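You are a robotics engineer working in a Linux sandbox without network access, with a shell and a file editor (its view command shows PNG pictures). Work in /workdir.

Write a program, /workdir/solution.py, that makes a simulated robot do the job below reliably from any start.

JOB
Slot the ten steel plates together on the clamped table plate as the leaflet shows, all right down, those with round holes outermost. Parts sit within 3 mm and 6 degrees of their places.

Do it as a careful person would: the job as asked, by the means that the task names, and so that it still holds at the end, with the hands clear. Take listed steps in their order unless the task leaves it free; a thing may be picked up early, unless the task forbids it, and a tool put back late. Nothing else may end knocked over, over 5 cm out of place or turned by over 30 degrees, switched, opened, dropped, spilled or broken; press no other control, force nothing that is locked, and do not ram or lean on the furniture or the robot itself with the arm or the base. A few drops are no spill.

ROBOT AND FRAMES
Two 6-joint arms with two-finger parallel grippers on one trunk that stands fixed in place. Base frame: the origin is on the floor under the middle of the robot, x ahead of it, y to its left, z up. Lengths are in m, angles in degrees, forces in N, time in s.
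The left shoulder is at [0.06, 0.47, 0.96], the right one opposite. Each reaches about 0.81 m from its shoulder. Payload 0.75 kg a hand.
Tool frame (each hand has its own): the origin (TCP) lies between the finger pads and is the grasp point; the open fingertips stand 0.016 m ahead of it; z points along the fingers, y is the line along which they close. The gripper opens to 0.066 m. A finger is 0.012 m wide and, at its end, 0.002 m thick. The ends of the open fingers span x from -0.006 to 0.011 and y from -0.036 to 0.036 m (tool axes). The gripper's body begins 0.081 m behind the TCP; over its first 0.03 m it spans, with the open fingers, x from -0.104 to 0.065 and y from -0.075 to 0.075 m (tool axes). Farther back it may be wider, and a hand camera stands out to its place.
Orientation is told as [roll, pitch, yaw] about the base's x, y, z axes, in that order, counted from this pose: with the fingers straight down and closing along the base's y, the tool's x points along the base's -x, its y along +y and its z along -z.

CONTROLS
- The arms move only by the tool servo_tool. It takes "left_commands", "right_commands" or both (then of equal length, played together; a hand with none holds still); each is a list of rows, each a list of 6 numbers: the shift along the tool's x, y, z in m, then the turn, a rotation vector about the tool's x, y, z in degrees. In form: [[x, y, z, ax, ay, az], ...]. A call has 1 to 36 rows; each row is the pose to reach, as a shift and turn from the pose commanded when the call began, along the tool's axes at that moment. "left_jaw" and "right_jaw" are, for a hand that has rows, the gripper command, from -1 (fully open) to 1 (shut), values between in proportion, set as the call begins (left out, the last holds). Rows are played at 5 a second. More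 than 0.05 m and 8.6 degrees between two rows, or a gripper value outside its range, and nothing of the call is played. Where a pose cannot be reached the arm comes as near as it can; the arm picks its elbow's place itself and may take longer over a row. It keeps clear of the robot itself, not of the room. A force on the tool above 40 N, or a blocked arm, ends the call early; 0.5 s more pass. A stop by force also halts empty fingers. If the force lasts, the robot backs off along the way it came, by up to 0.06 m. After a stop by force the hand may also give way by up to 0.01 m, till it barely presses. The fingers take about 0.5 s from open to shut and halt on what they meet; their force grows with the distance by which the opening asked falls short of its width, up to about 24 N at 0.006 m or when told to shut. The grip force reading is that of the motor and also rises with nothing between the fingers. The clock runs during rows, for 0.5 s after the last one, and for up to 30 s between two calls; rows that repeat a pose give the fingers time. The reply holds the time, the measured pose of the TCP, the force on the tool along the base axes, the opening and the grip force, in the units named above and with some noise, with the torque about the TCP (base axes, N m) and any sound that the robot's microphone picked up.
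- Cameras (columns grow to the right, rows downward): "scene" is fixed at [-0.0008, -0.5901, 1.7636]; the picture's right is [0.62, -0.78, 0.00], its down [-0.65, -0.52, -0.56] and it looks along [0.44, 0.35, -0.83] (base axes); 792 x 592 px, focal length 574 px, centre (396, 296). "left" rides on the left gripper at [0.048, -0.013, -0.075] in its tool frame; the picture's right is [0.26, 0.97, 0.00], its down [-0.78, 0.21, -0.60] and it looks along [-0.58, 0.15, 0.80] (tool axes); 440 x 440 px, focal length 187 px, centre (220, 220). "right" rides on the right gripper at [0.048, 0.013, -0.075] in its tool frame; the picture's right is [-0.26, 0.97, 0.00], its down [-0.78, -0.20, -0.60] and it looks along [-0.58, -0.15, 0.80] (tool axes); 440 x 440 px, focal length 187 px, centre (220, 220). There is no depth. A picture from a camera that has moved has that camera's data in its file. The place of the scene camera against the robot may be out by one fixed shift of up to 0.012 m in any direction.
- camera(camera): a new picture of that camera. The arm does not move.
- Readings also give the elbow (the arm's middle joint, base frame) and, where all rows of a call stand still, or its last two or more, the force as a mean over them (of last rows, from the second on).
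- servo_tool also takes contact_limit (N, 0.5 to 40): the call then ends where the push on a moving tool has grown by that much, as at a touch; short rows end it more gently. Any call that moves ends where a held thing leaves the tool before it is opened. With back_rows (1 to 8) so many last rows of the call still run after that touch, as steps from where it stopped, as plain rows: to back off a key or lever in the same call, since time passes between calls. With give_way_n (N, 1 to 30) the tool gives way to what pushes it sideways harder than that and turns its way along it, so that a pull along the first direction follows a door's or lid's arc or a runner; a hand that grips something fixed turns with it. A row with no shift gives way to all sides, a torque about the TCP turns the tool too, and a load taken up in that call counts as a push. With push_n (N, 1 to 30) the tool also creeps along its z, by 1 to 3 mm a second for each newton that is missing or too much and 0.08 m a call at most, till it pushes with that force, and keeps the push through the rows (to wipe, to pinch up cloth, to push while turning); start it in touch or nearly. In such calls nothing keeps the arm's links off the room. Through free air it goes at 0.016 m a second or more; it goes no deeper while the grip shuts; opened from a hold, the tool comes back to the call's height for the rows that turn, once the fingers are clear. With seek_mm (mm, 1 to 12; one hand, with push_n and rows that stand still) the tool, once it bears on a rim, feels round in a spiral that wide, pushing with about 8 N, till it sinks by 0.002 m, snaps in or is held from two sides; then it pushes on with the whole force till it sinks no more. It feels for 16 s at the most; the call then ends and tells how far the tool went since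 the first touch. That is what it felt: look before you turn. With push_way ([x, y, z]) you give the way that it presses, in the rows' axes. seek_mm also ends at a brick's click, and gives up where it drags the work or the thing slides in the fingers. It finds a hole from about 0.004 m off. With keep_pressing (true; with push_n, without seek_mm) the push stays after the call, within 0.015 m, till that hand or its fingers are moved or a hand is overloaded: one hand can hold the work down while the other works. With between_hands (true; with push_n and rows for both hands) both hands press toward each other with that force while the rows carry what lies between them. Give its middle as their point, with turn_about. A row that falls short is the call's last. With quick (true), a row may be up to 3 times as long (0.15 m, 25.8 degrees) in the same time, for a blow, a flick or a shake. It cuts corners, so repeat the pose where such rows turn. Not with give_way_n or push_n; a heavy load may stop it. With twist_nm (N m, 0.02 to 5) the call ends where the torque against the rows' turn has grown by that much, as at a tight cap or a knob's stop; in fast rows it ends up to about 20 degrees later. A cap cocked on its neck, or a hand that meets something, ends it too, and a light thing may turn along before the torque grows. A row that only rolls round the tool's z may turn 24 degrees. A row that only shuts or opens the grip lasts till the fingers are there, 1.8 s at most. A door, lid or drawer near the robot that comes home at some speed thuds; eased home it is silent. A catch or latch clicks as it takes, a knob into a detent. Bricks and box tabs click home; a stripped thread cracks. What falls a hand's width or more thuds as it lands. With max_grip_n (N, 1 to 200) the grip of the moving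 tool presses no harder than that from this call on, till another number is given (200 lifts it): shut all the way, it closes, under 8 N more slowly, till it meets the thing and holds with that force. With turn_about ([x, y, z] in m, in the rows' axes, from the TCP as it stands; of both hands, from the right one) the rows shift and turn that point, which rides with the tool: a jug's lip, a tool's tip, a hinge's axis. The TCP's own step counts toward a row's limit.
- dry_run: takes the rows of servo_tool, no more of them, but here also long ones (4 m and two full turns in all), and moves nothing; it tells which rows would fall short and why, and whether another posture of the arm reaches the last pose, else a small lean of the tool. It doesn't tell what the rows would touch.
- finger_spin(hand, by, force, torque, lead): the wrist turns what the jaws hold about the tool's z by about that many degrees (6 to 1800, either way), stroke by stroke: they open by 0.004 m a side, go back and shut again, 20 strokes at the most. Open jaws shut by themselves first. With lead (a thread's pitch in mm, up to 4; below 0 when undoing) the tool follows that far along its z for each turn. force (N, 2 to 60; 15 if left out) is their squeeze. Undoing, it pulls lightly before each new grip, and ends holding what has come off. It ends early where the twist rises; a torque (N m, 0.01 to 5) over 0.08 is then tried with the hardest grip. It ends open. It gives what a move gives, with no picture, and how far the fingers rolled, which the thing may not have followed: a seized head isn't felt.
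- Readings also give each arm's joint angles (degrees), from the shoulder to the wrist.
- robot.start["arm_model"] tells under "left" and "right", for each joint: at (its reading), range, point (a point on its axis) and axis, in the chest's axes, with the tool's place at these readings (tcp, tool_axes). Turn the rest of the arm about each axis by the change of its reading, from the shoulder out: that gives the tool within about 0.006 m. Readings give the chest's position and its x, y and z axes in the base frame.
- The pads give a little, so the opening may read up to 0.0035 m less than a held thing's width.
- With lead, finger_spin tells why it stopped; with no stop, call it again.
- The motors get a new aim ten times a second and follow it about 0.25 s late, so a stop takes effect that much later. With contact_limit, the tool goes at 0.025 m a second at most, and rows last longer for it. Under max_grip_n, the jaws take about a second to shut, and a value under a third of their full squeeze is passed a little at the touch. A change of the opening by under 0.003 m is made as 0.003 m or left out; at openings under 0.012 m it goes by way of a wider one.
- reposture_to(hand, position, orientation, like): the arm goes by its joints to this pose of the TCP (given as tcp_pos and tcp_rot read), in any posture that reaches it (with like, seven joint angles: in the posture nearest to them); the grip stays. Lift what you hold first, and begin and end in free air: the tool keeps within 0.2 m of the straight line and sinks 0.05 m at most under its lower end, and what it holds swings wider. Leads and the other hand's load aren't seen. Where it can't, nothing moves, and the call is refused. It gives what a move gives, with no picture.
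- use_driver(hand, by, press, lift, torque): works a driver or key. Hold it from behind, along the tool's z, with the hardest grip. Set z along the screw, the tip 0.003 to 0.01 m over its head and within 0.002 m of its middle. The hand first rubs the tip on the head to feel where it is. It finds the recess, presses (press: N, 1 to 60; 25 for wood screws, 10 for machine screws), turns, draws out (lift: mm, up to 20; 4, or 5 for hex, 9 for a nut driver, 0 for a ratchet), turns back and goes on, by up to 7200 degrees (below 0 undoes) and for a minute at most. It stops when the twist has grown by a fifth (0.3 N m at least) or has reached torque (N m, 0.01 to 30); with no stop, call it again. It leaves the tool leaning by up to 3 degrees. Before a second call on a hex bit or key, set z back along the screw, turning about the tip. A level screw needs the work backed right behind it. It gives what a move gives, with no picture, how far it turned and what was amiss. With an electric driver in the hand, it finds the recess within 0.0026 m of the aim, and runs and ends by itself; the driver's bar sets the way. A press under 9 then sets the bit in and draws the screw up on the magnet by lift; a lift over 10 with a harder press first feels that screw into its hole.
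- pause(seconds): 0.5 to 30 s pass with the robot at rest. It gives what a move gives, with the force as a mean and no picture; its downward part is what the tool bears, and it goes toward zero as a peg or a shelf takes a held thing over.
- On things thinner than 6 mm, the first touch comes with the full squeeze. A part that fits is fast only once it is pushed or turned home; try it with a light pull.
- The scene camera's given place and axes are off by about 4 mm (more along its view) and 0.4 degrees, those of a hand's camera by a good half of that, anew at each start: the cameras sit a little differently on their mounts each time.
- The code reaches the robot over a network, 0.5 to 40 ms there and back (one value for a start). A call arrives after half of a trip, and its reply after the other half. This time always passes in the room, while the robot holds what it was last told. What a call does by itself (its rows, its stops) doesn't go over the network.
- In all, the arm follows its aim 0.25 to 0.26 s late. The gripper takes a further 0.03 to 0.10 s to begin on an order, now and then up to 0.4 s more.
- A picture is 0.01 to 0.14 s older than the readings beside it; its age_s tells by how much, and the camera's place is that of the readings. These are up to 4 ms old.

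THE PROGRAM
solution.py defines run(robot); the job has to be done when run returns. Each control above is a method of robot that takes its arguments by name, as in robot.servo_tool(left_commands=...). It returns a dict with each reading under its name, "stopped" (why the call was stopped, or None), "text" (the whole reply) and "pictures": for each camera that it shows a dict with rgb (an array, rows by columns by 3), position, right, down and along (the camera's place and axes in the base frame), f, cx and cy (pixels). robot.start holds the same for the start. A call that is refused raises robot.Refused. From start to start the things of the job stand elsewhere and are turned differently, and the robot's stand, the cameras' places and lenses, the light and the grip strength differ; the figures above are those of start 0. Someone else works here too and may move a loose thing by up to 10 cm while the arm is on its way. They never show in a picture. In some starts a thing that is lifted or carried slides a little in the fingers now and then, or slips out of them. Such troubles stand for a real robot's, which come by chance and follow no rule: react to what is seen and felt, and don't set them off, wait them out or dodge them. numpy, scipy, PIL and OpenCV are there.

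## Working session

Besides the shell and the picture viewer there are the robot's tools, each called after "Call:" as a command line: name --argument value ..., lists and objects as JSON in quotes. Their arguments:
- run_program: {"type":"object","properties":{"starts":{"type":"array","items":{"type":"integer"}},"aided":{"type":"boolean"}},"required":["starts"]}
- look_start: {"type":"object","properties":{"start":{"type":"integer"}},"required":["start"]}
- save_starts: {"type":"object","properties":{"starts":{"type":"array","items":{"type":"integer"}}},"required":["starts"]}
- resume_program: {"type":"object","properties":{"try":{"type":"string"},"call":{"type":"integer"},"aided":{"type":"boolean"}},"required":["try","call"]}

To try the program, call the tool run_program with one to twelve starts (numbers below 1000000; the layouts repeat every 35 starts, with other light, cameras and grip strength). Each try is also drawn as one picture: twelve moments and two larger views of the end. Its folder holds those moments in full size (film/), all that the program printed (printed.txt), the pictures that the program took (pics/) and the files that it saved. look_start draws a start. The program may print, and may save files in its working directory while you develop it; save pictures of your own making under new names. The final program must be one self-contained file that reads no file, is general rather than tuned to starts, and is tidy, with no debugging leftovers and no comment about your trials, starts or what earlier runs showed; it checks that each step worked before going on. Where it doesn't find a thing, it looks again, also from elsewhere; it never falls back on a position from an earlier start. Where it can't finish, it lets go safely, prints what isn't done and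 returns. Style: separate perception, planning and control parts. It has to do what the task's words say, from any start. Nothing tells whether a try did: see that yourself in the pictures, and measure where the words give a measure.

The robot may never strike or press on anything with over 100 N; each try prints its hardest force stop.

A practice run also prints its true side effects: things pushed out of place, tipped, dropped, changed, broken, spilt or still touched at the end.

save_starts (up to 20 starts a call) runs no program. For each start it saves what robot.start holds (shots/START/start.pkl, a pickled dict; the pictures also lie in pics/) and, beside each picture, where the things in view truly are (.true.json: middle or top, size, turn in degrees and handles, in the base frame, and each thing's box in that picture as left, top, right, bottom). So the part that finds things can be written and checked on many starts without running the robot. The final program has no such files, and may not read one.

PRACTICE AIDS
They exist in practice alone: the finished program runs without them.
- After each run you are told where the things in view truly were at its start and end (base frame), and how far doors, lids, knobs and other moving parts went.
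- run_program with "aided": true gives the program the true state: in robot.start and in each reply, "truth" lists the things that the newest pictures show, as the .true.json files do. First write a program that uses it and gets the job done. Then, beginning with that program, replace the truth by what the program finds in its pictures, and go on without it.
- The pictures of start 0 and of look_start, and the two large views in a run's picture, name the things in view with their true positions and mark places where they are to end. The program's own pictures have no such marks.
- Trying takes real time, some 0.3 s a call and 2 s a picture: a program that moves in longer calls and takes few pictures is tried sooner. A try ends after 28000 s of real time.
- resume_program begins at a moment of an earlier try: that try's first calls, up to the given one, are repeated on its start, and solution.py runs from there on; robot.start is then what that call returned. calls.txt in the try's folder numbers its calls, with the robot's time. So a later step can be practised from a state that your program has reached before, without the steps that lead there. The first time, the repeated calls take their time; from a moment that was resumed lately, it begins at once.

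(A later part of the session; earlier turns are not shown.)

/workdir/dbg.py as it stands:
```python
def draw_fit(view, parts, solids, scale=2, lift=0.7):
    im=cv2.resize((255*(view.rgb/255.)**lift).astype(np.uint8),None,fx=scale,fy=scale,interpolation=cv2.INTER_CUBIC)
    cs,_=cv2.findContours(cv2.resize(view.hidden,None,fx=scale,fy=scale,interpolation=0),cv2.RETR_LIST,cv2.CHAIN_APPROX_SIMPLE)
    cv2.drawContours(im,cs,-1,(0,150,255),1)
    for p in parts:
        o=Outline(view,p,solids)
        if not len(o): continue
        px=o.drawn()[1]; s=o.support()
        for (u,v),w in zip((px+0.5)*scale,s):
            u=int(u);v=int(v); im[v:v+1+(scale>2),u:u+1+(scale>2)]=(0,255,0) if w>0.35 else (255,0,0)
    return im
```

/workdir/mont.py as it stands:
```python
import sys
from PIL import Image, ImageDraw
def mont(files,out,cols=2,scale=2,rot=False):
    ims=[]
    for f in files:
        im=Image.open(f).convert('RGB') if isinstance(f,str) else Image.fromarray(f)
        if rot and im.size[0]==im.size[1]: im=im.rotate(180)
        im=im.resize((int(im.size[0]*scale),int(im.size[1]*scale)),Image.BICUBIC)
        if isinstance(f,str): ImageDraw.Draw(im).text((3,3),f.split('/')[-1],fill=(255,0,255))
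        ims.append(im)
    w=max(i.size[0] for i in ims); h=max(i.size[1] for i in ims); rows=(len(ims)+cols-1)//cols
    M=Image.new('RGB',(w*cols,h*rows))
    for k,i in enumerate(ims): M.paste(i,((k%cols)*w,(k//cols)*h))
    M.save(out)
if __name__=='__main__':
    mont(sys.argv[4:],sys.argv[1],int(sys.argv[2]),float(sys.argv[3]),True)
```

```bash
cd /workdir; for s in 3 4 8; do echo "##### $s"; cut -c1-175 runs/013_start$s/log.txt | awk '/=== plate \[0.61/{p=1} p' | awk '/TRUTH/{p=1} p' | head -34; done
```

```text
##### 3
   TRUTH long holed plate [0.651, 0.089, 0.86] -90.0 17 [0.833, 0.888] mine [648.35  88.78 859.04] tilt 11.0
> set_down
   go l [ 1.5 -0.9  1.8 -0.2 -0.5  0.1] q [26. 60. 45. 30. 43. 93.] F [2.3, -1.0, -0.5] w 0.0037
#18  l surprise [ 2.4 -0.3  0.3 -0.3 -0.2  0. ] sup 0.65 r surprise [ 1.1  0.8  0.5  0.1 -0.3  0.1] sup 0.74
      plate moved [-0.  -4.7  0.4 -5.5 -0.1  0.2] sup [0.68 0.76] off [ 83.4  -9.2  26.3 -20.2   0.4   0.4] tabs [[-9.7, 20.4], [-9.1, 19.6]] t 3.6
   go l [ 2.3 -0.1  0.3 -0.  -0.3  0.4] q [26. 60. 47. 31. 42. 93.] F [7.3, -3.6, -2.5] w 0.0037
   go l [-2.   0.2 -1.9  0.1  0.6 -0.1] q [26. 60. 48. 31. 43. 93.] F [-5.5, 2.8, -2.1] w 0.0037
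   go l [ 3.6 -1.   6.9 -0.5 -0.8  0. ] q [26. 60. 47. 31. 42. 92.] F [-6.4, 1.7, -7.8] w 0.0037
   go l [-0.3  0.1 -5.3  0.1  0.2  0.1] q [26. 60. 48. 31. 41. 92.] F [6.2, -2.0, -4.2] w 0.0037
   go l [ 0.6 -0.4 -0.4  0.  -0.4  0.3] q [26. 60. 48. 31. 42. 93.] F [-0.1, -0.1, -8.2] w 0.0037
   go l [ 1.3  2.1 -0.3 -0.2 -0.   0.2] q [26. 60. 49. 32. 40. 91.] F [11.6, -2.7, 5.9] w 0.0037
> slide_on
#19  l surprise [-0.7 -1.3  0.3 -0.1  0.1 -0.3] sup 0.69 r surprise [-0.2  0.1  0.1 -0.  -0.   0. ] sup 0.76
      plate moved [ 0.4 -0.2 -0.5 -0.4 -0.6  0. ] sup [0.67 0.71] off [ 86.   -0.3   6.1 -19.7  -0.4   0.1] tabs [[-0.6, -0.5], [-0.3, 0.1]] t 2.8
> let_go
   go l [-3.4  1.8 -2.5  0.2  0.8 -0.2] q [17. 56. 55. 35. 49. 84.] F [-1.6, -0.3, -3.4] w 0.0127
#20  l surprise [ 1.7 -0.4  0.1  0.   0.1  0. ] sup 0.45 r surprise [-0.1 -0.1 -0.1  0.  -0.2  0. ] sup 0.53
      plate moved [-0.7  3.4 -1.  -2.3 -0.2 -3.3] sup [0.07 0.14] off [ 85.3   2.1   4.5 -16.3  -0.6  -3.3] tabs [[5.1, -2.8], [-0.4, -0.9]] t 3.5
run / run2 / g / slide_on / close_on the left hand did not get hold of the plate
##### 4
   TRUTH long holed plate [0.651, 0.09, 0.861] -90.0 20 [0.833, 0.888] mine [651.71  89.49 860.62] tilt 20.2
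> set_down
   go l [-0.2 -0.1  0.3 -0.3 -0.1  0.2] q [ 28.  67.  32.  21.  57. 104.] F [-19.1, 8.4, -1.1] w 0.0038
#17  l surprise [-0.3 -0.4  0.1  0.2 -0.2  0.1] sup 0.55 r surprise [ 0.6  0.3 -0.1  0.  -0.1 -0. ] sup 0.58
      plate moved [-0.  -0.2  0.1 -0.2  0.1  0.1] sup [0.65 0.63] off [ 84.5  -0.3  23.1 -16.5   0.2   0.5] tabs [[-0.4, 17.0], [0.4, 16.5]] t 2.7
   go l [ 2.  -0.9  6.1 -0.3 -0.4  0.3] q [ 28.  66.  33.  21.  55. 103.] F [4.6, -2.2, -0.6] w 0.0038
   go l [ 0.7 -0.2  0.2 -0.2 -0.   0.3] q [ 28.  66.  34.  22.  54. 103.] F [7.1, -3.2, -1.4] w 0.0038
   go l [ 0.8 -0.   1.9  0.2 -0.4 -0.4] q [ 28.  67.  33.  21.  55. 102.] F [-3.8, 2.7, -8.8] w 0.0038
   go l [ 0.3 -0.2  1.1 -0.1 -0.1  0.1] q [ 28.  66.  34.  21.  54. 103.] F [6.2, -4.3, -2.5] w 0.0038
   go l [ 0.1  0.9  0.6 -0.3  0.   0.2] q [ 28.  66.  36.  22.  53. 102.] F [3.6, -0.2, 6.1] w 0.0038
> slide_on
#18  l surprise [-0.  -0.3  0.4  0.3 -0.   0.1] sup 0.56 r surprise [-0.3  0.1  0.3 -0.  -0.  -0. ] sup 0.56
      plate moved [ 0.2  0.2 -1.1 -0.1 -0.3 -0.1] sup [0.61 0.56] off [ 85.9   0.    6.3 -17.8  -0.4   0.3] tabs [[-0.2, -0.3], [0.4, 0.3]] t 4.1
> let_go
   go l [-3.2 -1.6 -3.1  0.2  0.7 -0.3] q [19. 60. 47. 27. 57. 92.] F [8.1, -4.8, -5.0] w 0.013
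#19  l surprise [0.6 0.5 0.8 0.2 0.3 0.2] sup 0.61 r surprise [ 0.1 -0.  -0.1  0.   0.   0. ] sup 0.57
      plate moved [ 18.5  -5.7  -1.5 -10.2  -0.2   0.3] sup [0.59 0.56] off [104.4  -6.3   6.2 -24.2  -0.1   0.3] tabs [[-7.2, -0.1], [-6.6, -0.0]] t 3.0
#20  l surprise [ 0.3 -0.  -0.4 -0.1 -0.1  0. ] sup 0.63 r surprise [ 0.1  0.1 -0.1 -0.   0.  -0. ] sup 0.58
      plate moved [ 1.2 -1.1  0.5 -1.1  0.2  0.4] sup [0.57 0.57] off [105.5  -4.3   5.8 -14.3   0.2   0.7] tabs [[-4.4, -0.3], [-3.2, -0.8]] t 3.0
   go l [10.7 20.3  3.   0.2  0.3  2. ] q [24. 59. 48. 24. 47. 96.] F [-0.4, 10.8, 10.5] w 0.0038
   go l [18.1 38.4 -0.9  1.6  0.7  2.6] q [27. 59. 51. 20. 38. 97.] F [-12.9, 24.2, 8.9] w 0.004
#21  l surprise [ 0.8  2.7 -2.   0.6  0.5  0.5] sup 0.59 r surprise [-0.5  0.7  0.2 -0.   0.   0. ] sup 0.57
      plate moved [ 1.7  5.1 -1.3  2.9 -1.3 -1.4] sup [0.44 0.16] off [ 51.  -17.5  -3.8 -23.2  -4.5   1.5] tabs [[-20.1, -13.6], [-15.9, -6.6]] t 3.3
#22  l surprise [-0.   0.1  0.   0.   0.   0. ] sup 0.60 r surprise [-0.   0.1  0.  -0.   0.  -0. ] sup 0.56
      plate moved [24.6  3.8  4.5  3.2 -4.2 -1.8] sup [0.51 0.57] off [ 73.5 -14.9   2.9 -22.8  -7.5   1.8] tabs [[-18.1, -9.3], [-12.6, 2.7]] t 4.4
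> drag_in
> creep
     nudge [22.6 65.4 12.9  6.4 13.5  3.7] F [-2.2, 19.0, 8.6]
     nudge [20.7 62.5 11.9  6.  13.4  3.8] F [2.0, 17.3, 9.8]
     nudge [21.5 62.4 13.2  5.8 14.3  3.9] F [-0.5, 20.8, 13.1]
     nudge [20.6 60.9 12.5  5.7 14.4  3.9] F [0.2, 20.1, 10.4]
     nudge [21.3 60.3 12.9  5.3 14.4  4. ] F [4.4, 19.1, 14.0]
     nudge [20.9 59.8 12.5  4.9 13.8  3.8] F [5.5, 20.2, 13.4]
     nudge [21.1 58.9 12.3  4.8 14.7  3.6] F [5.2, 21.8, 13.2]
##### 8
   TRUTH long holed plate [0.648, 0.089, 0.861] -90.0 20 [0.833, 0.889] mine [648.72  88.68 861.76] tilt 19.8
> set_down
   go l [-1.1 -1.2  3.  -0.3  0.1  0.2] q [26. 66. 32. 26. 57. 97.] F [-15.4, 7.4, -1.0] w 0.0037
#17  l surprise [ 0.2  0.  -0.1  0.1 -0.   0. ] sup 0.74 r surprise [ 1.5  1.6  1.3  0.5 -0.5  0.1] sup 0.59
      plate moved [-0.1  0.  -0.2  0.1  0.3 -0. ] sup [0.79 0.59] off [ 83.5   0.6  25.  -15.9   0.4   0.2] tabs [[0.8, 19.1], [0.9, 18.3]] t 2.8
   go l [ 0.  -1.3  1.7 -0.3  0.1  0.4] q [26. 66. 34. 26. 54. 96.] F [7.9, -2.7, -1.8] w 0.0037
   go l [ 0.6  0.   1.5 -0.2 -0.   0.1] q [26. 66. 35. 26. 54. 96.] F [3.7, -2.0, -1.5] w 0.0037
   go l [ 0.5  0.1 -0.7 -0.4 -0.2  0.3] q [26. 66. 37. 27. 52. 94.] F [15.8, -6.5, 6.6] w 0.0037
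> slide_on
#18  l surprise [-0.1  0.1  0.4  0.1 -0.  -0. ] sup 0.76 r surprise [-0.3  0.2  0.1 -0.  -0.1 -0. ] sup 0.61
      plate moved [ 0.2  0.1 -0.4  0.1 -0.6 -0.1] sup [0.75 0.58] off [ 85.2  -0.4   5.8 -17.3  -0.3   0.3] tabs [[-0.5, -0.8], [0.0, -0.3]] t 4.3
> let_go
   go l [-3.5 -0.8 -3.5  0.1  0.7 -0.4] q [18. 60. 48. 32. 55. 84.] F [20.4, -7.5, -5.3] w 0.013
#19  l surprise [ 0.4  0.1  0.4  0.1 -0.   0.2] sup 0.73 r surprise [ 0.1 -0.1 -0.1  0.   0.   0. ] sup 0.61
      plate moved [20.1 -3.1 -1.3 -9.4  0.  -0.7] sup [0.74 0.55] off [105.4  -4.    5.8 -23.4  -0.1  -0.8] tabs [[-3.9, -0.7], [-5.2, -0.3]] t 3.3
#20  l surprise [ 0.1  0.1 -0.  -0.1  0.1 -0. ] sup 0.74 r surprise [ 0.1  0.1 -0.1 -0.   0.  -0. ] sup 0.61
      plate moved [ 0.8 -0.7 -0.5 -0.7  0.1  0.2] sup [0.78 0.6 ] off [106.2  -2.6   5.5 -14.3   0.1  -0.2] tabs [[-2.0, -0.7], [-2.3, -0.9]] t 3.7
   go l [15.  34.5 -5.4  1.2  0.8  3.2] q [22. 59. 50. 29. 45. 87.] F [5.7, 12.3, 4.3] w 0.0063
   go l [18.3 37.  -4.2  0.9  1.2  3.8] q [26. 59. 52. 28. 37. 89.] F [-5.6, 17.8, 4.2] w 0.0081
#21  l surprise [-0.4  1.4 -0.9 -0.5 -0.2  0.1] sup 0.75 r surprise [-0.2  0.5 -0.  -0.   0.   0. ] sup 0.61
      plate moved [ 9.2  3.2  8.   6.2  3.8 -2. ] sup [0.87 0.21] off [ 54.  -15.    6.1 -19.5   2.2   1.1] tabs [[-15.7, 1.8], [-14.5, -2.2]] t 2.9
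#22  l surprise [-0.1 -0.  -0.2 -0.1 -0.   0. ] sup 0.74 r surprise [-0.1  0.1  0.  -0.  -0.   0. ] sup 0.61
      plate moved [10.4  3.   9.8  6.3  3.5 -2. ] sup [0.89 0.28] off [ 55.1 -14.2   7.7 -19.4   2.    1.1] tabs [[-15.0, 3.3], [-13.7, -0.4]] t 5.5
run / run2 / g / slide_on / see_held the plate is not seen in the left hand
```

```bash
cd /workdir && ls runs/013_start4/*.png | tail -6; python3 mont.py v/a.png 2 0.8 $(ls runs/013_start4/f0*.png | tail -4)
```

```text
runs/013_start4/f020_right.png
runs/013_start4/f021_left.png
runs/013_start4/f021_right.png
runs/013_start4/f022_left.png
runs/013_start4/f022_right.png
runs/013_start4/film.png
```

View /workdir/v/a.png

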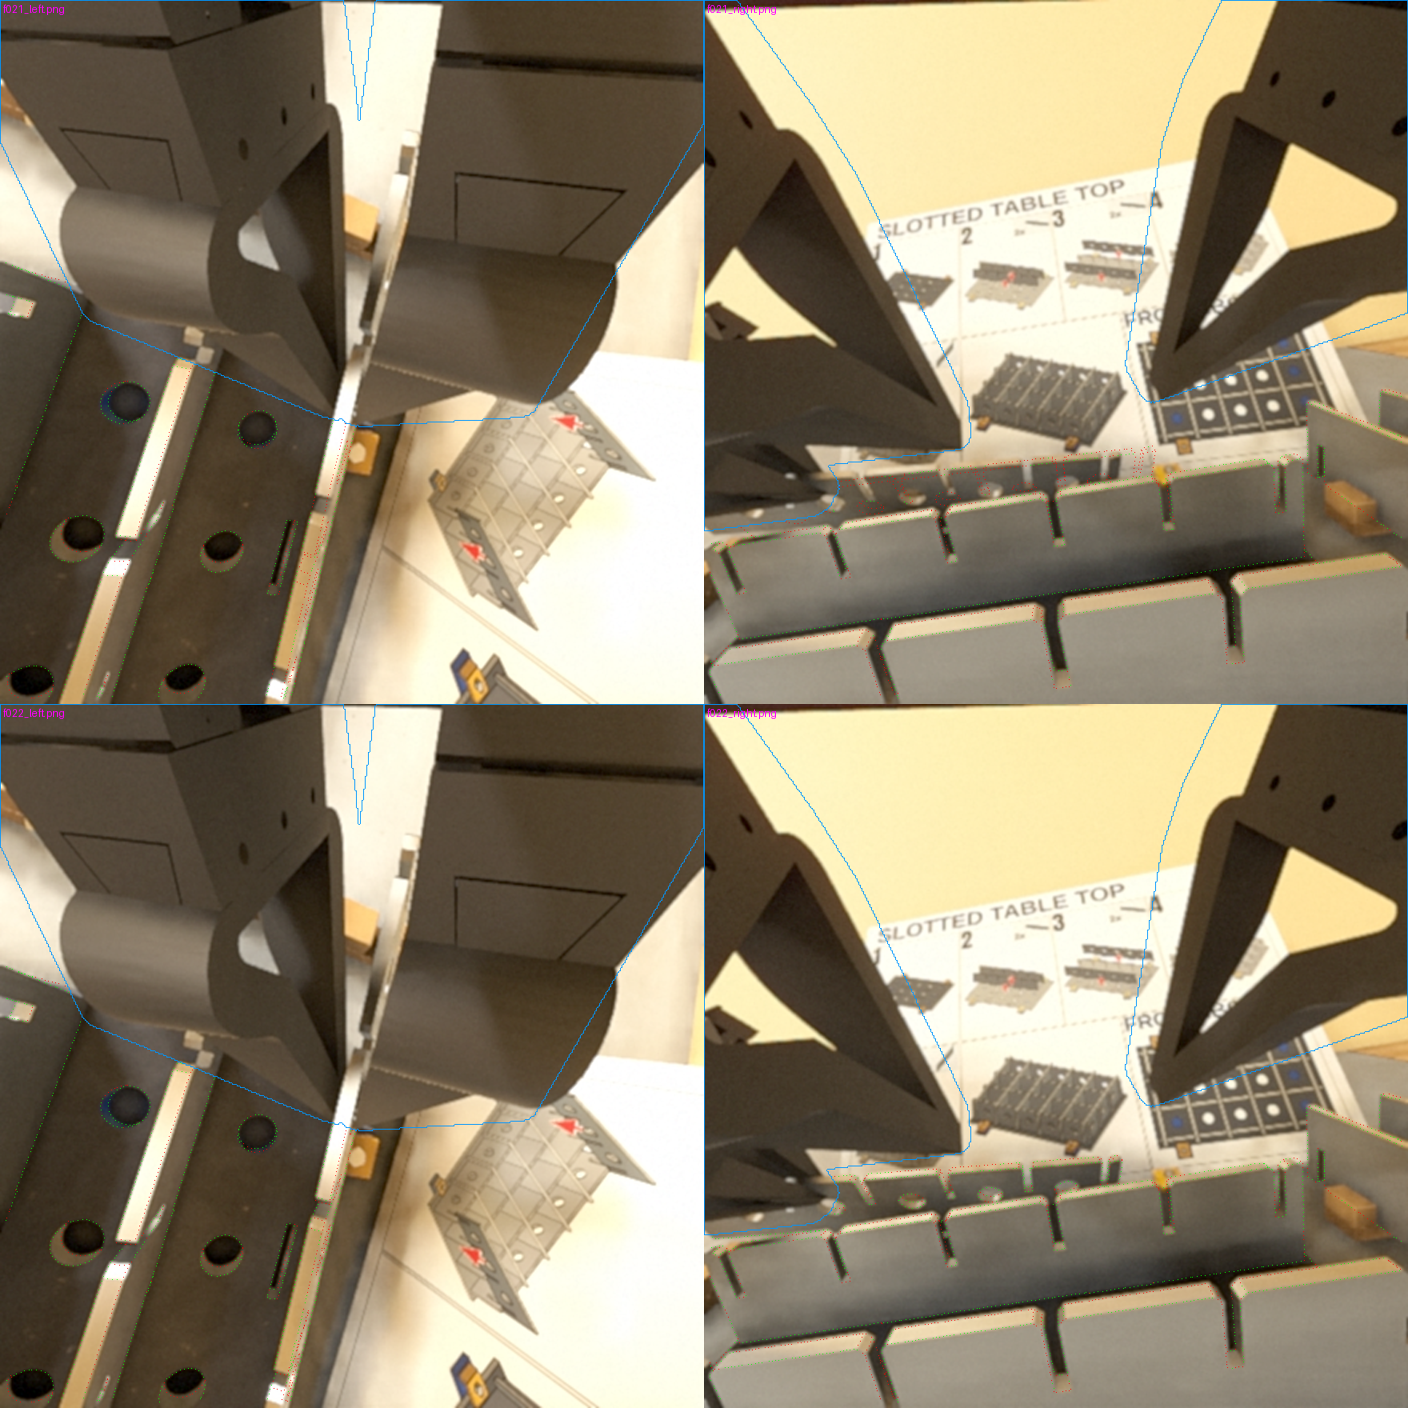

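```bash
cd /workdir; wc -l src/*.py exp6.py exp_common.py dbg.py; cat mk.sh; cat src/a_head.py
```

```text
  185 src/a_head.py
  272 src/b_track.py
  280 src/c_arm.py
   69 src/d_sight.py
  124 src/e_plan.py
  266 src/f_job.py
   37 exp6.py
   52 exp_common.py
   11 dbg.py
 1296 total
#!/bin/bash
cat src/a_head.py src/b_track.py src/c_arm.py src/d_sight.py src/e_plan.py src/f_job.py dbg.py exp_common.py "$@" > solution.py
"""Slot ten steel plates together on the clamped table plate."""
import cv2
import numpy as np
from scipy.spatial import ConvexHull, cKDTree
from scipy.spatial.transform import Rotation

# ======================================================================================
# Geometry: poses are 4 x 4 matrices, small changes are (shift in m, turn in rad)
# ======================================================================================
DEG = np.pi / 180


def pose(position=(0, 0, 0), axes=None):
    out = np.eye(4)
    out[:3, 3] = position
    if axes is not None:
        out[:3, :3] = axes
    return out


def shift(x=0.0, y=0.0, z=0.0):
    return pose((x, y, z))


def turn(axis, degrees):
    return pose(axes=Rotation.from_euler(axis, degrees, degrees=True).as_matrix())


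def inverse(a):
    return pose(-a[:3, :3].T @ a[:3, 3], a[:3, :3].T)


def apply(a, points):
    return np.asarray(points, float) @ a[:3, :3].T + a[:3, 3]


def change(d):
    return pose(d[:3], Rotation.from_rotvec(d[3:]).as_matrix())


def difference(a, b):
    """The change that leads from pose a to pose b, along the axes of a."""
    d = inverse(a) @ b
    return np.r_[d[:3, 3], Rotation.from_matrix(d[:3, :3]).as_rotvec()]


def spread(mm, degrees):
    """A covariance from standard deviations of shift and turn."""
    return np.diag(np.r_[np.ones(3) * mm * 1e-3, np.ones(3) * degrees * DEG] ** 2)


def about(point, covariance):
    """A covariance of changes about a point, told about the origin."""
    lever = np.eye(6)
    lever[:3, 3:] = np.cross(point, np.eye(3)).T
    return lever @ covariance @ lever.T


def between(a, b, share):
    return a @ change(difference(a, b) * share)


def box(x, y, z):
    return np.array([(a, b, c) for a in x for b in y for c in z], float)


# ======================================================================================
# The parts. A plate's frame: x along it, y through it, z up from the edge that it rests on
# ======================================================================================
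THICK, HEIGHT, PITCH = 0.004, 0.050, 0.050
TAB_DEPTH, TAB_WIDTH, TAB_AT = 0.006, 0.030, 0.050
SLOT_WIDTH, CHAMFER, HOLE_RADIUS = 0.0048, 0.002, 0.008
LONG, SHORT = 0.270, 0.170
TABLE_SIZE = (0.176, 0.276, 0.006)
LONG_SEATS = (np.arange(4) - 1.5) * PITCH
SHORT_SEATS = (np.arange(6) - 2.5) * PITCH
CLAMPS = [(0.097 * a, 0.100 * b) for a in (-1, 1) for b in (-1, 1)]


def circle(x, y, radius):
    angles = np.linspace(0, -2 * np.pi, 24, endpoint=False)
    return np.c_[x + radius * np.cos(angles), y + radius * np.sin(angles)]


def rectangle(x, y, width, height):
    return np.array([(-1, -1), (1, -1), (1, 1), (-1, 1)]) * (width / 2, height / 2) + (x, y)


class Shape:
    """A flat part: loops (the material on their left) drawn out to a thickness."""
    CELL = 0.00025

    def __init__(self, loops, faces, frame):
        self.faces, self.frame = faces, frame
        self.low, self.high = loops[0].min(0), loops[0].max(0)
        self.solid = np.zeros(np.ceil((self.high - self.low) / self.CELL).astype(int)[::-1] + 1, np.uint8)
        cv2.fillPoly(self.solid, [np.round((c - self.low) / self.CELL).astype(np.int32) for c in loops], 1)
        self.solid = cv2.erode(self.solid, np.ones((3, 3), np.uint8), borderValue=0).astype(bool)
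        self.weight = self.solid.sum() * self.CELL ** 2 * (faces[1] - faces[0]) * 78000
        edges = []
        for number, loop in enumerate(loops):
            runs = np.roll(loop, -1, 0) - loop
            lengths = np.linalg.norm(runs, axis=1)
            runs = runs / lengths[:, None]
            walls = np.c_[runs[:, 1], -runs[:, 0], np.zeros(len(runs))]
            for face, side in zip(faces, (-1, 1)):
                for start, run, length, wall in zip(loop, runs, lengths, walls):
                    count = int(np.ceil(length / 0.001))
                    for along in (np.arange(count) + 0.5) * length / count:
                        edges.append(np.r_[start + run * along, face, run, 0, 0, 0, side, wall, length / count, number])
            for k, corner in enumerate(loop):
                if runs[k - 1, 0] * runs[k, 1] - runs[k - 1, 1] * runs[k, 0] > 0.5:
                    for depth in np.linspace(*faces, 5)[1:-1]:
                        edges.append(np.r_[corner, depth, 0, 0, 1, walls[k - 1], walls[k], 0.0013, number])
        edges = np.array(edges)
        axes = frame[:3, :3].T
        self.points = apply(frame, edges[:, :3])
        self.tangents, self.normals, self.walls = (edges[:, k:k + 3] @ axes for k in (3, 6, 9))
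        self.lengths, self.loop = edges[:, 12], edges[:, 13].astype(int)

    def hides(self, eye, points):
        """Which points (own frame) lie behind the part as seen from the eye."""
        back = inverse(self.frame)
        eye, points = apply(back, eye), apply(back, points)
        rays = eye - points
        rays[np.abs(rays) < 1e-9] = 1e-9
        low = (np.r_[self.low, self.faces[0] + 0.0002] - points) / rays
        high = (np.r_[self.high, self.faces[1] - 0.0002] - points) / rays
        enter = np.maximum(np.minimum(low, high).max(1), 0)
        leave = np.minimum(np.maximum(low, high).min(1), 1)
        hidden = leave > enter
        steps = enter[hidden, None] + (leave - enter)[hidden, None] * np.linspace(0.02, 0.98, 7)
        cells = (points[hidden, None, :2] + rays[hidden, None, :2] * steps[..., None] - self.low) / self.CELL
        cells = np.clip(np.round(cells).astype(int), 0, np.array(self.solid.shape[::-1]) - 1)
        hidden[hidden] = self.solid[cells[..., 1], cells[..., 0]].any(1)
        return hidden


def plate_shape(length, holed):
    def slot(x, edge, way):
        half, inward = SLOT_WIDTH / 2, edge + way * CHAMFER
        side = [(half + CHAMFER, edge), (half, inward), (half, HEIGHT / 2)]
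        return [(x - way * a, b) for a, b in side] + [(x + way * a, b) for a, b in side[::-1]]

    def tab(x):
        half = TAB_WIDTH / 2
        side = [(half, 0), (half, CHAMFER - TAB_DEPTH), (half - CHAMFER, -TAB_DEPTH)]
        return [(x - a, b) for a, b in side] + [(x + a, b) for a, b in side[::-1]]

    if length == LONG:
        seats = SHORT_SEATS
        bottom = tab(-TAB_AT) + tab(TAB_AT)
        top = [p for x in seats[::-1] for p in slot(x, HEIGHT, -1)]
    else:
        seats = LONG_SEATS
        bottom, top = [p for x in seats for p in slot(x, 0, 1)], []
    end = length / 2
    outline = np.array([(-end, 0)] + bottom + [(end, 0), (end, HEIGHT)] + top + [(-end, HEIGHT)])
    holes = [circle(x + PITCH / 2, HEIGHT / 2, HOLE_RADIUS) for x in seats[:-1]] if holed else []
    return Shape([outline] + holes, (-THICK / 2, THICK / 2), turn('x', 90))


def table_shape():
    holes = [circle(x + PITCH / 2, y + PITCH / 2, HOLE_RADIUS) for x in LONG_SEATS[:-1] for y in SHORT_SEATS[:-1]]
    slots = [rectangle(x, y, SLOT_WIDTH, TAB_WIDTH + 0.0005)[::-1] for x in LONG_SEATS for y in (-TAB_AT, TAB_AT)]
    return Shape([rectangle(0, 0, *TABLE_SIZE[:2])] + holes + slots, (-TABLE_SIZE[2], 0), np.eye(4))


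PLATE_SHAPES = {(length, holed): plate_shape(length, holed) for length in (LONG, SHORT) for holed in (False, True)}
TABLE_SHAPE = table_shape()

# The gripper in its tool frame, as convex pieces. A finger: z, its span in x, its span outward.
FINGER = np.vstack([box(x, d, (z,)) for z, x, d in (
    (0.017, (-0.005, 0.006), (0.000, 0.003)), (-0.022, (-0.018, 0.019), (0.003, 0.018)),
    (-0.046, (-0.028, 0.029), (0.005, 0.026)), (-0.058, (-0.028, 0.024), (0.006, 0.026)),
    (-0.080, (-0.020, 0.018), (0.007, 0.026)))])
GRIPPER_BODY = [box((-0.022, 0.022), (-0.075, 0.075), (-0.102, -0.078)),
                box((-0.038, 0.030), (-0.030, 0.030), (-0.200, -0.080)),
                box((-0.110, -0.030), (-0.023, 0.023), (-0.140, -0.095)),
                box((0.020, 0.066), (-0.024, 0.024), (-0.096, -0.072))]


def fingers(width):
    return [(FINGER + (0, width / 2, 0)) * (1, side, 1) for side in (-1, 1)]
```

```bash
cd /workdir; cat src/b_track.py
```

```text
# ======================================================================================
# Perception: the parts' edges are fitted to the pictures
# ======================================================================================
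class Frame:
    """A pose in a parent frame (or the room), with what is known of it before a fit."""

    def __init__(self, local, parent=None, shape=None):
        self.local, self.parent, self.shape = local, parent, shape
        self.expected, self.covariance = local, None

    def expect(self, local, covariance):
        self.local, self.expected, self.covariance = local, local, covariance

    def chain(self):
        return [self] + (self.parent.chain() if self.parent else [])

    @property
    def world(self):
        return self.parent.world @ self.local if self.parent else self.local


def camera_pose(picture):
    axes = np.array([picture['right'], picture['down'], picture['along']]).T
    return pose(picture['position'], Rotation.from_matrix(axes).as_matrix())


class View:
    """A picture, the frame of its camera and the pixels that the robot hides."""
    BINS = 12

    def __init__(self, picture, frame):
        self.frame, self.rgb = frame, np.ascontiguousarray(picture['rgb'])
        self.focal, self.centre = picture['f'], np.array([picture['cx'], picture['cy']]) - 0.5
        self.size = np.array(self.rgb.shape[1::-1])
        self.image = cv2.GaussianBlur(np.sqrt(self.rgb.astype(np.float32) / 255 + 0.02), (0, 0), 0.7)
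        self.slope = [cv2.Sobel(self.image, cv2.CV_32F, 1 - k, k, ksize=3, scale=0.125) for k in (0, 1)]
        strength = np.sqrt((self.slope[0] ** 2 + self.slope[1] ** 2).sum(2))
        self.noise = max(float(np.percentile(strength, 35)), 0.003)
        self.hidden = np.zeros(self.rgb.shape[:2], np.uint8)
        self.maps = {}

    def pixels(self, local):
        return local[..., :2] / np.maximum(local[..., 2:], 1e-3) * self.focal + self.centre

    def project(self, points):
        return self.pixels(apply(inverse(self.frame.world), points))

    def hide(self, corners, margin):
        """Leave out the pixels of a convex solid, given by its corners in the room."""
        near = 0.004
        local = apply(inverse(self.frame.world), corners)
        front, back = local[local[:, 2] > near], local[local[:, 2] <= near]
        if len(front):
            cuts = [a + (b - a) * (a[2] - near) / (a[2] - b[2]) for a in front for b in back]
            hull = cv2.convexHull(np.round(self.pixels(np.array(list(front) + cuts))).astype(np.int32))
            cv2.fillConvexPoly(self.hidden, hull, 1)
            cv2.polylines(self.hidden, [hull], True, 1, 2 * margin + 1)

    def clear(self, pixels):
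        inside = ((pixels > 3) & (pixels < self.size - 4)).all(-1)
        cells = np.clip(np.round(pixels).astype(int), 0, self.size - 1)
        return inside & (self.hidden[cells[..., 1], cells[..., 0]] == 0)

    @staticmethod
    def sample(image, pixels):
        flat = pixels.reshape(len(pixels), -1, 2).astype(np.float32)
        values = cv2.remap(image, flat[..., 0], flat[..., 1], cv2.INTER_LINEAR, borderMode=cv2.BORDER_REPLICATE)
        return values.reshape(pixels.shape[:-1] + image.shape[2:])

    def saturate(self, strength):
        return strength ** 2 / (strength ** 2 + (3 * self.noise) ** 2)

    def edge_maps(self, blur):
        """For each direction, how much an edge across it stands out near each pixel."""
        if not self.maps:
            maps = []
            for angle in np.arange(self.BINS) * np.pi / self.BINS:
                c, s = np.float32(np.cos(angle)), np.float32(np.sin(angle))
                across = np.linalg.norm(self.slope[0] * c + self.slope[1] * s, axis=2)
                along = np.linalg.norm(self.slope[1] * c - self.slope[0] * s, axis=2)
                maps.append(self.saturate(np.maximum(across - 1.5 * along, 0)) * (self.hidden == 0))
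            self.maps[0] = maps
        if blur not in self.maps:
            grow = np.ones((2 * (blur // 2) + 1,) * 2, np.uint8)
            grown = [cv2.dilate(cv2.GaussianBlur(m, (0, 0), 0.8), grow) for m in self.maps[0]]
            maps = np.array([cv2.GaussianBlur(m, (0, 0), 0.5 * blur) - 0.7 * cv2.GaussianBlur(m, (0, 0), 3 + 2 * blur)
                             for m in grown])
            maps[:, [0, -1]] = maps[:, :, [0, -1]] = 0
            self.maps[blur] = maps
        return self.maps[blur]

    def find_edges(self, pixels, normals, reach):
        """Distance along each normal to the likeliest edge within reach, and its weight."""
        steps = np.arange(-reach - 1, reach + 1.01, 0.5)
        tangents = normals[:, ::-1] * (-1, 1)
        spots = (pixels[:, None, None] + normals[:, None, None] * steps[:, None, None]
                 + tangents[:, None, None] * np.array([-1.2, 0, 1.2])[:, None])
        gx, gy = (self.sample(g, spots).mean(2) for g in self.slope)
        nx, ny = normals[:, 0, None, None], normals[:, 1, None, None]
        across, along = np.linalg.norm(gx * nx + gy * ny, axis=2), np.linalg.norm(gy * nx - gx * ny, axis=2)
        before, middle, after = across[:, :-2], across[:, 1:-1], across[:, 2:]
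        strength = np.maximum(middle - along[:, 1:-1], 0) * ((middle > before) & (middle >= after))
        best = np.argmax(np.sqrt(strength) * np.exp(-(steps[1:-1] / reach) ** 2), axis=1)
        before, middle, after, strength = (a[np.arange(len(best)), best] for a in (before, middle, after, strength))
        peak = np.clip(0.25 * (after - before) / np.maximum(2 * middle - before - after, 1e-9), -0.25, 0.25)
        return steps[1:-1][best] + peak, self.saturate(strength)


class Outline:
    """Samples on those edges of a part that a view should show."""

    def __init__(self, view, part, solids, spacing=2.5):
        self.view, self.part = view, part
        shape, place, eye = part.shape, part.world, view.frame.world[:3, 3]
        rays = apply(inverse(place), eye) - shape.points
        keep = np.flatnonzero(np.maximum((rays * shape.normals).sum(1), (rays * shape.walls).sum(1)) > 0)
        points = apply(place, shape.points[keep])
        ahead = apply(inverse(view.frame.world), points)[:, 2] > 0.02
        keep = keep[ahead & view.clear(view.project(points))]
        ends = [view.project(apply(place, shape.points[keep] + k * shape.tangents[keep] * shape.lengths[keep, None]))
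                for k in (0, 1)]
        run = np.cumsum(np.linalg.norm(ends[1] - ends[0], axis=1)) // spacing
        keep = keep[np.diff(run, prepend=0) > 0]
        for solid in solids:
            back = inverse(solid.world)
            keep = keep[~solid.shape.hides(apply(back, eye), apply(back @ place, shape.points[keep]))]
        self.index, self.points, self.tangents = keep, shape.points[keep], shape.tangents[keep]

    def __len__(self):
        return len(self.index)

    def drawn(self):
        """The samples in camera axes, their pixels and the edge normals there."""
        place = inverse(self.view.frame.world) @ self.part.world
        local = apply(place, self.points)
        pixels = self.view.pixels(local)
        run = self.view.pixels(local + self.tangents @ place[:3, :3].T * 1e-4) - pixels
        return local, pixels, run[:, ::-1] * (-1, 1) / np.maximum(np.linalg.norm(run, axis=1, keepdims=True), 1e-12)

    def motion(self, free):
        """How the samples' pixels move with a change of each free frame: samples x 2 x (6 per frame)."""
        local = self.drawn()[0]
        camera = self.view.frame.world
        lens = np.zeros((len(self), 2, 3))
        lens[:, 0, 0] = lens[:, 1, 1] = 1
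        lens[:, :, 2] = -local[:, :2] / local[:, 2:]
        lens *= (self.view.focal / local[:, 2])[:, None, None]
        blocks = []
        for frame in free:
            sign = (frame in self.part.chain()) - (frame in self.view.frame.chain())
            relative = inverse(frame.world) @ camera
            by_shift = sign * lens @ relative[:3, :3].T
            blocks += [by_shift, np.cross(apply(relative, local)[:, None], by_shift)]
        return np.concatenate(blocks, axis=2)

    def support(self):
        """For each sample, how well the picture shows an edge right there (0 to 1)."""
        if not len(self):
            return np.zeros(0)
        _, pixels, normals = self.drawn()
        distance, weight = self.view.find_edges(pixels, normals, 1.5)
        return weight * np.exp(-(distance / 0.9) ** 2)


class Fit:
    """Moves the free frames until the parts' edges lie on the edges in the views."""
    PIXEL_ERROR = 1.5

    def __init__(self, views, parts, free, solids):
        self.views, self.parts, self.free, self.solids = views, parts, free, solids
        self.covariance = None

    def outlines(self, spacing=2.5):
        found = [Outline(view, part, self.solids, spacing) for view in self.views for part in self.parts]
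        return [outline for outline in found if len(outline)]

    def state(self):
        return [frame.local for frame in self.free]

    def restore(self, state):
        for frame, local in zip(self.free, state):
            frame.local = local

    def move(self, step):
        for frame, d in zip(self.free, step.reshape(-1, 6)):
            frame.local = frame.local @ change(d)

    def prior(self):
        """The free frames' offsets from what was expected, and the weight of that expectation."""
        weight = np.zeros((6 * len(self.free),) * 2)
        for k, frame in enumerate(self.free):
            weight[6 * k:6 * k + 6, 6 * k:6 * k + 6] = np.linalg.inv(frame.covariance)
        return np.concatenate([difference(frame.expected, frame.local) for frame in self.free]), weight

    def refine(self, reaches=(4, 3, 2, 2, 1.5, 1.5)):
        outlines = []
        for count, reach in enumerate(reaches):
            if count % 3 == 0:
                outlines = self.outlines()
            offset, prior = self.prior()
            rows, distances, weights = [np.zeros((0, len(offset)))], [[]], [[]]
            for outline in outlines:
                _, pixels, normals = outline.drawn()
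                distance, weight = outline.view.find_edges(pixels, normals, reach)
                rows.append(np.einsum('ni,nij->nj', normals, outline.motion(self.free)))
                distances.append(distance)
                weights.append(weight / self.PIXEL_ERROR ** 2)
            rows, distances, weights = np.vstack(rows), np.concatenate(distances), np.concatenate(weights)
            step = np.zeros(len(offset))
            for _ in range(4):
                robust = weights / (1 + ((distances - rows @ step) / (0.45 * reach)) ** 2) ** 2
                normal = rows.T @ (rows * robust[:, None]) + prior
                step = np.linalg.solve(normal, rows.T @ (robust * distances) - prior @ offset)
            self.move(step)
            self.covariance = np.linalg.inv(normal)

    def score(self):
        offset, prior = self.prior()
        return sum((o.support() - 0.25).sum() for o in self.outlines()) - 1.5 * offset @ prior @ offset

    def search(self, tries=3):
        """Look for the poses all over their expected spread, then refine the best few."""
        start, rng = self.state(), np.random.default_rng(0)
        outlines = self.outlines(6.0)
        candidates = [np.zeros(6 * len(self.free))]
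        if outlines:
            candidates += self.coarse_steps(outlines, rng, tries)
        results = []
        for step in candidates:
            self.restore(start)
            self.move(step)
            self.refine((3, 2, 2, 1.5))
            results.append((self.score(), len(results), self.state()))
        self.restore(max(results)[2])
        self.refine((2, 1.5, 1.5))

    def coarse_steps(self, outlines, rng, count):
        offset, prior = self.prior()
        root = np.linalg.cholesky(np.linalg.inv(prior))
        drawn = []
        for outline in outlines:
            _, pixels, normals = outline.drawn()
            bins = np.round(np.arctan2(normals[:, 1], normals[:, 0]) * View.BINS / np.pi).astype(int) % View.BINS
            drawn.append((outline.view, pixels.astype(np.float32), bins, outline.motion(self.free)))
        moves = np.vstack([motion.reshape(-1, len(offset)) for *_, motion in drawn])
        seen = moves.T @ moves * 2 / len(moves)

        def scores(steps, blur):
            total = -0.25 * np.einsum('ki,ij,kj->k', steps + offset, prior, steps + offset)
            for view, pixels, bins, motion in drawn:
                moved = (steps @ motion.reshape(-1, len(offset)).T).astype(np.float32).reshape(len(steps), -1, 2)
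                cells = np.clip(moved + pixels + 0.5, 0, view.size - 1).astype(np.int32)
                total += view.edge_maps(blur)[bins, cells[..., 1], cells[..., 0]].sum(1)
            return total

        def distinct(steps, values, apart, limit):
            steps, chosen = steps[np.argsort(-values)], []
            while len(steps) and len(chosen) < limit:
                chosen.append(steps[0])
                gaps = steps - steps[0]
                steps = steps[np.einsum('ki,ij,kj->k', gaps, seen, gaps) > apart ** 2]
            return np.array(chosen)

        steps = rng.standard_normal((2500, len(offset))) @ root.T * 1.2 - offset
        for blur, keep in ((8, 60), (6, 50), (4, 40), (4, 30), (2, 20), (2, 12)):
            best = distinct(steps, scores(steps, blur), 0.5 * blur, keep)
            scatter = np.linalg.cholesky(np.linalg.inv(prior + seen * 6 / blur ** 2))
            steps = np.repeat(best, 900 // keep, axis=0)
            steps = np.vstack([best, steps + rng.standard_normal(steps.shape) @ scatter.T * 0.8])
        return list(distinct(steps, scores(steps, 2), 2.0, count))
```

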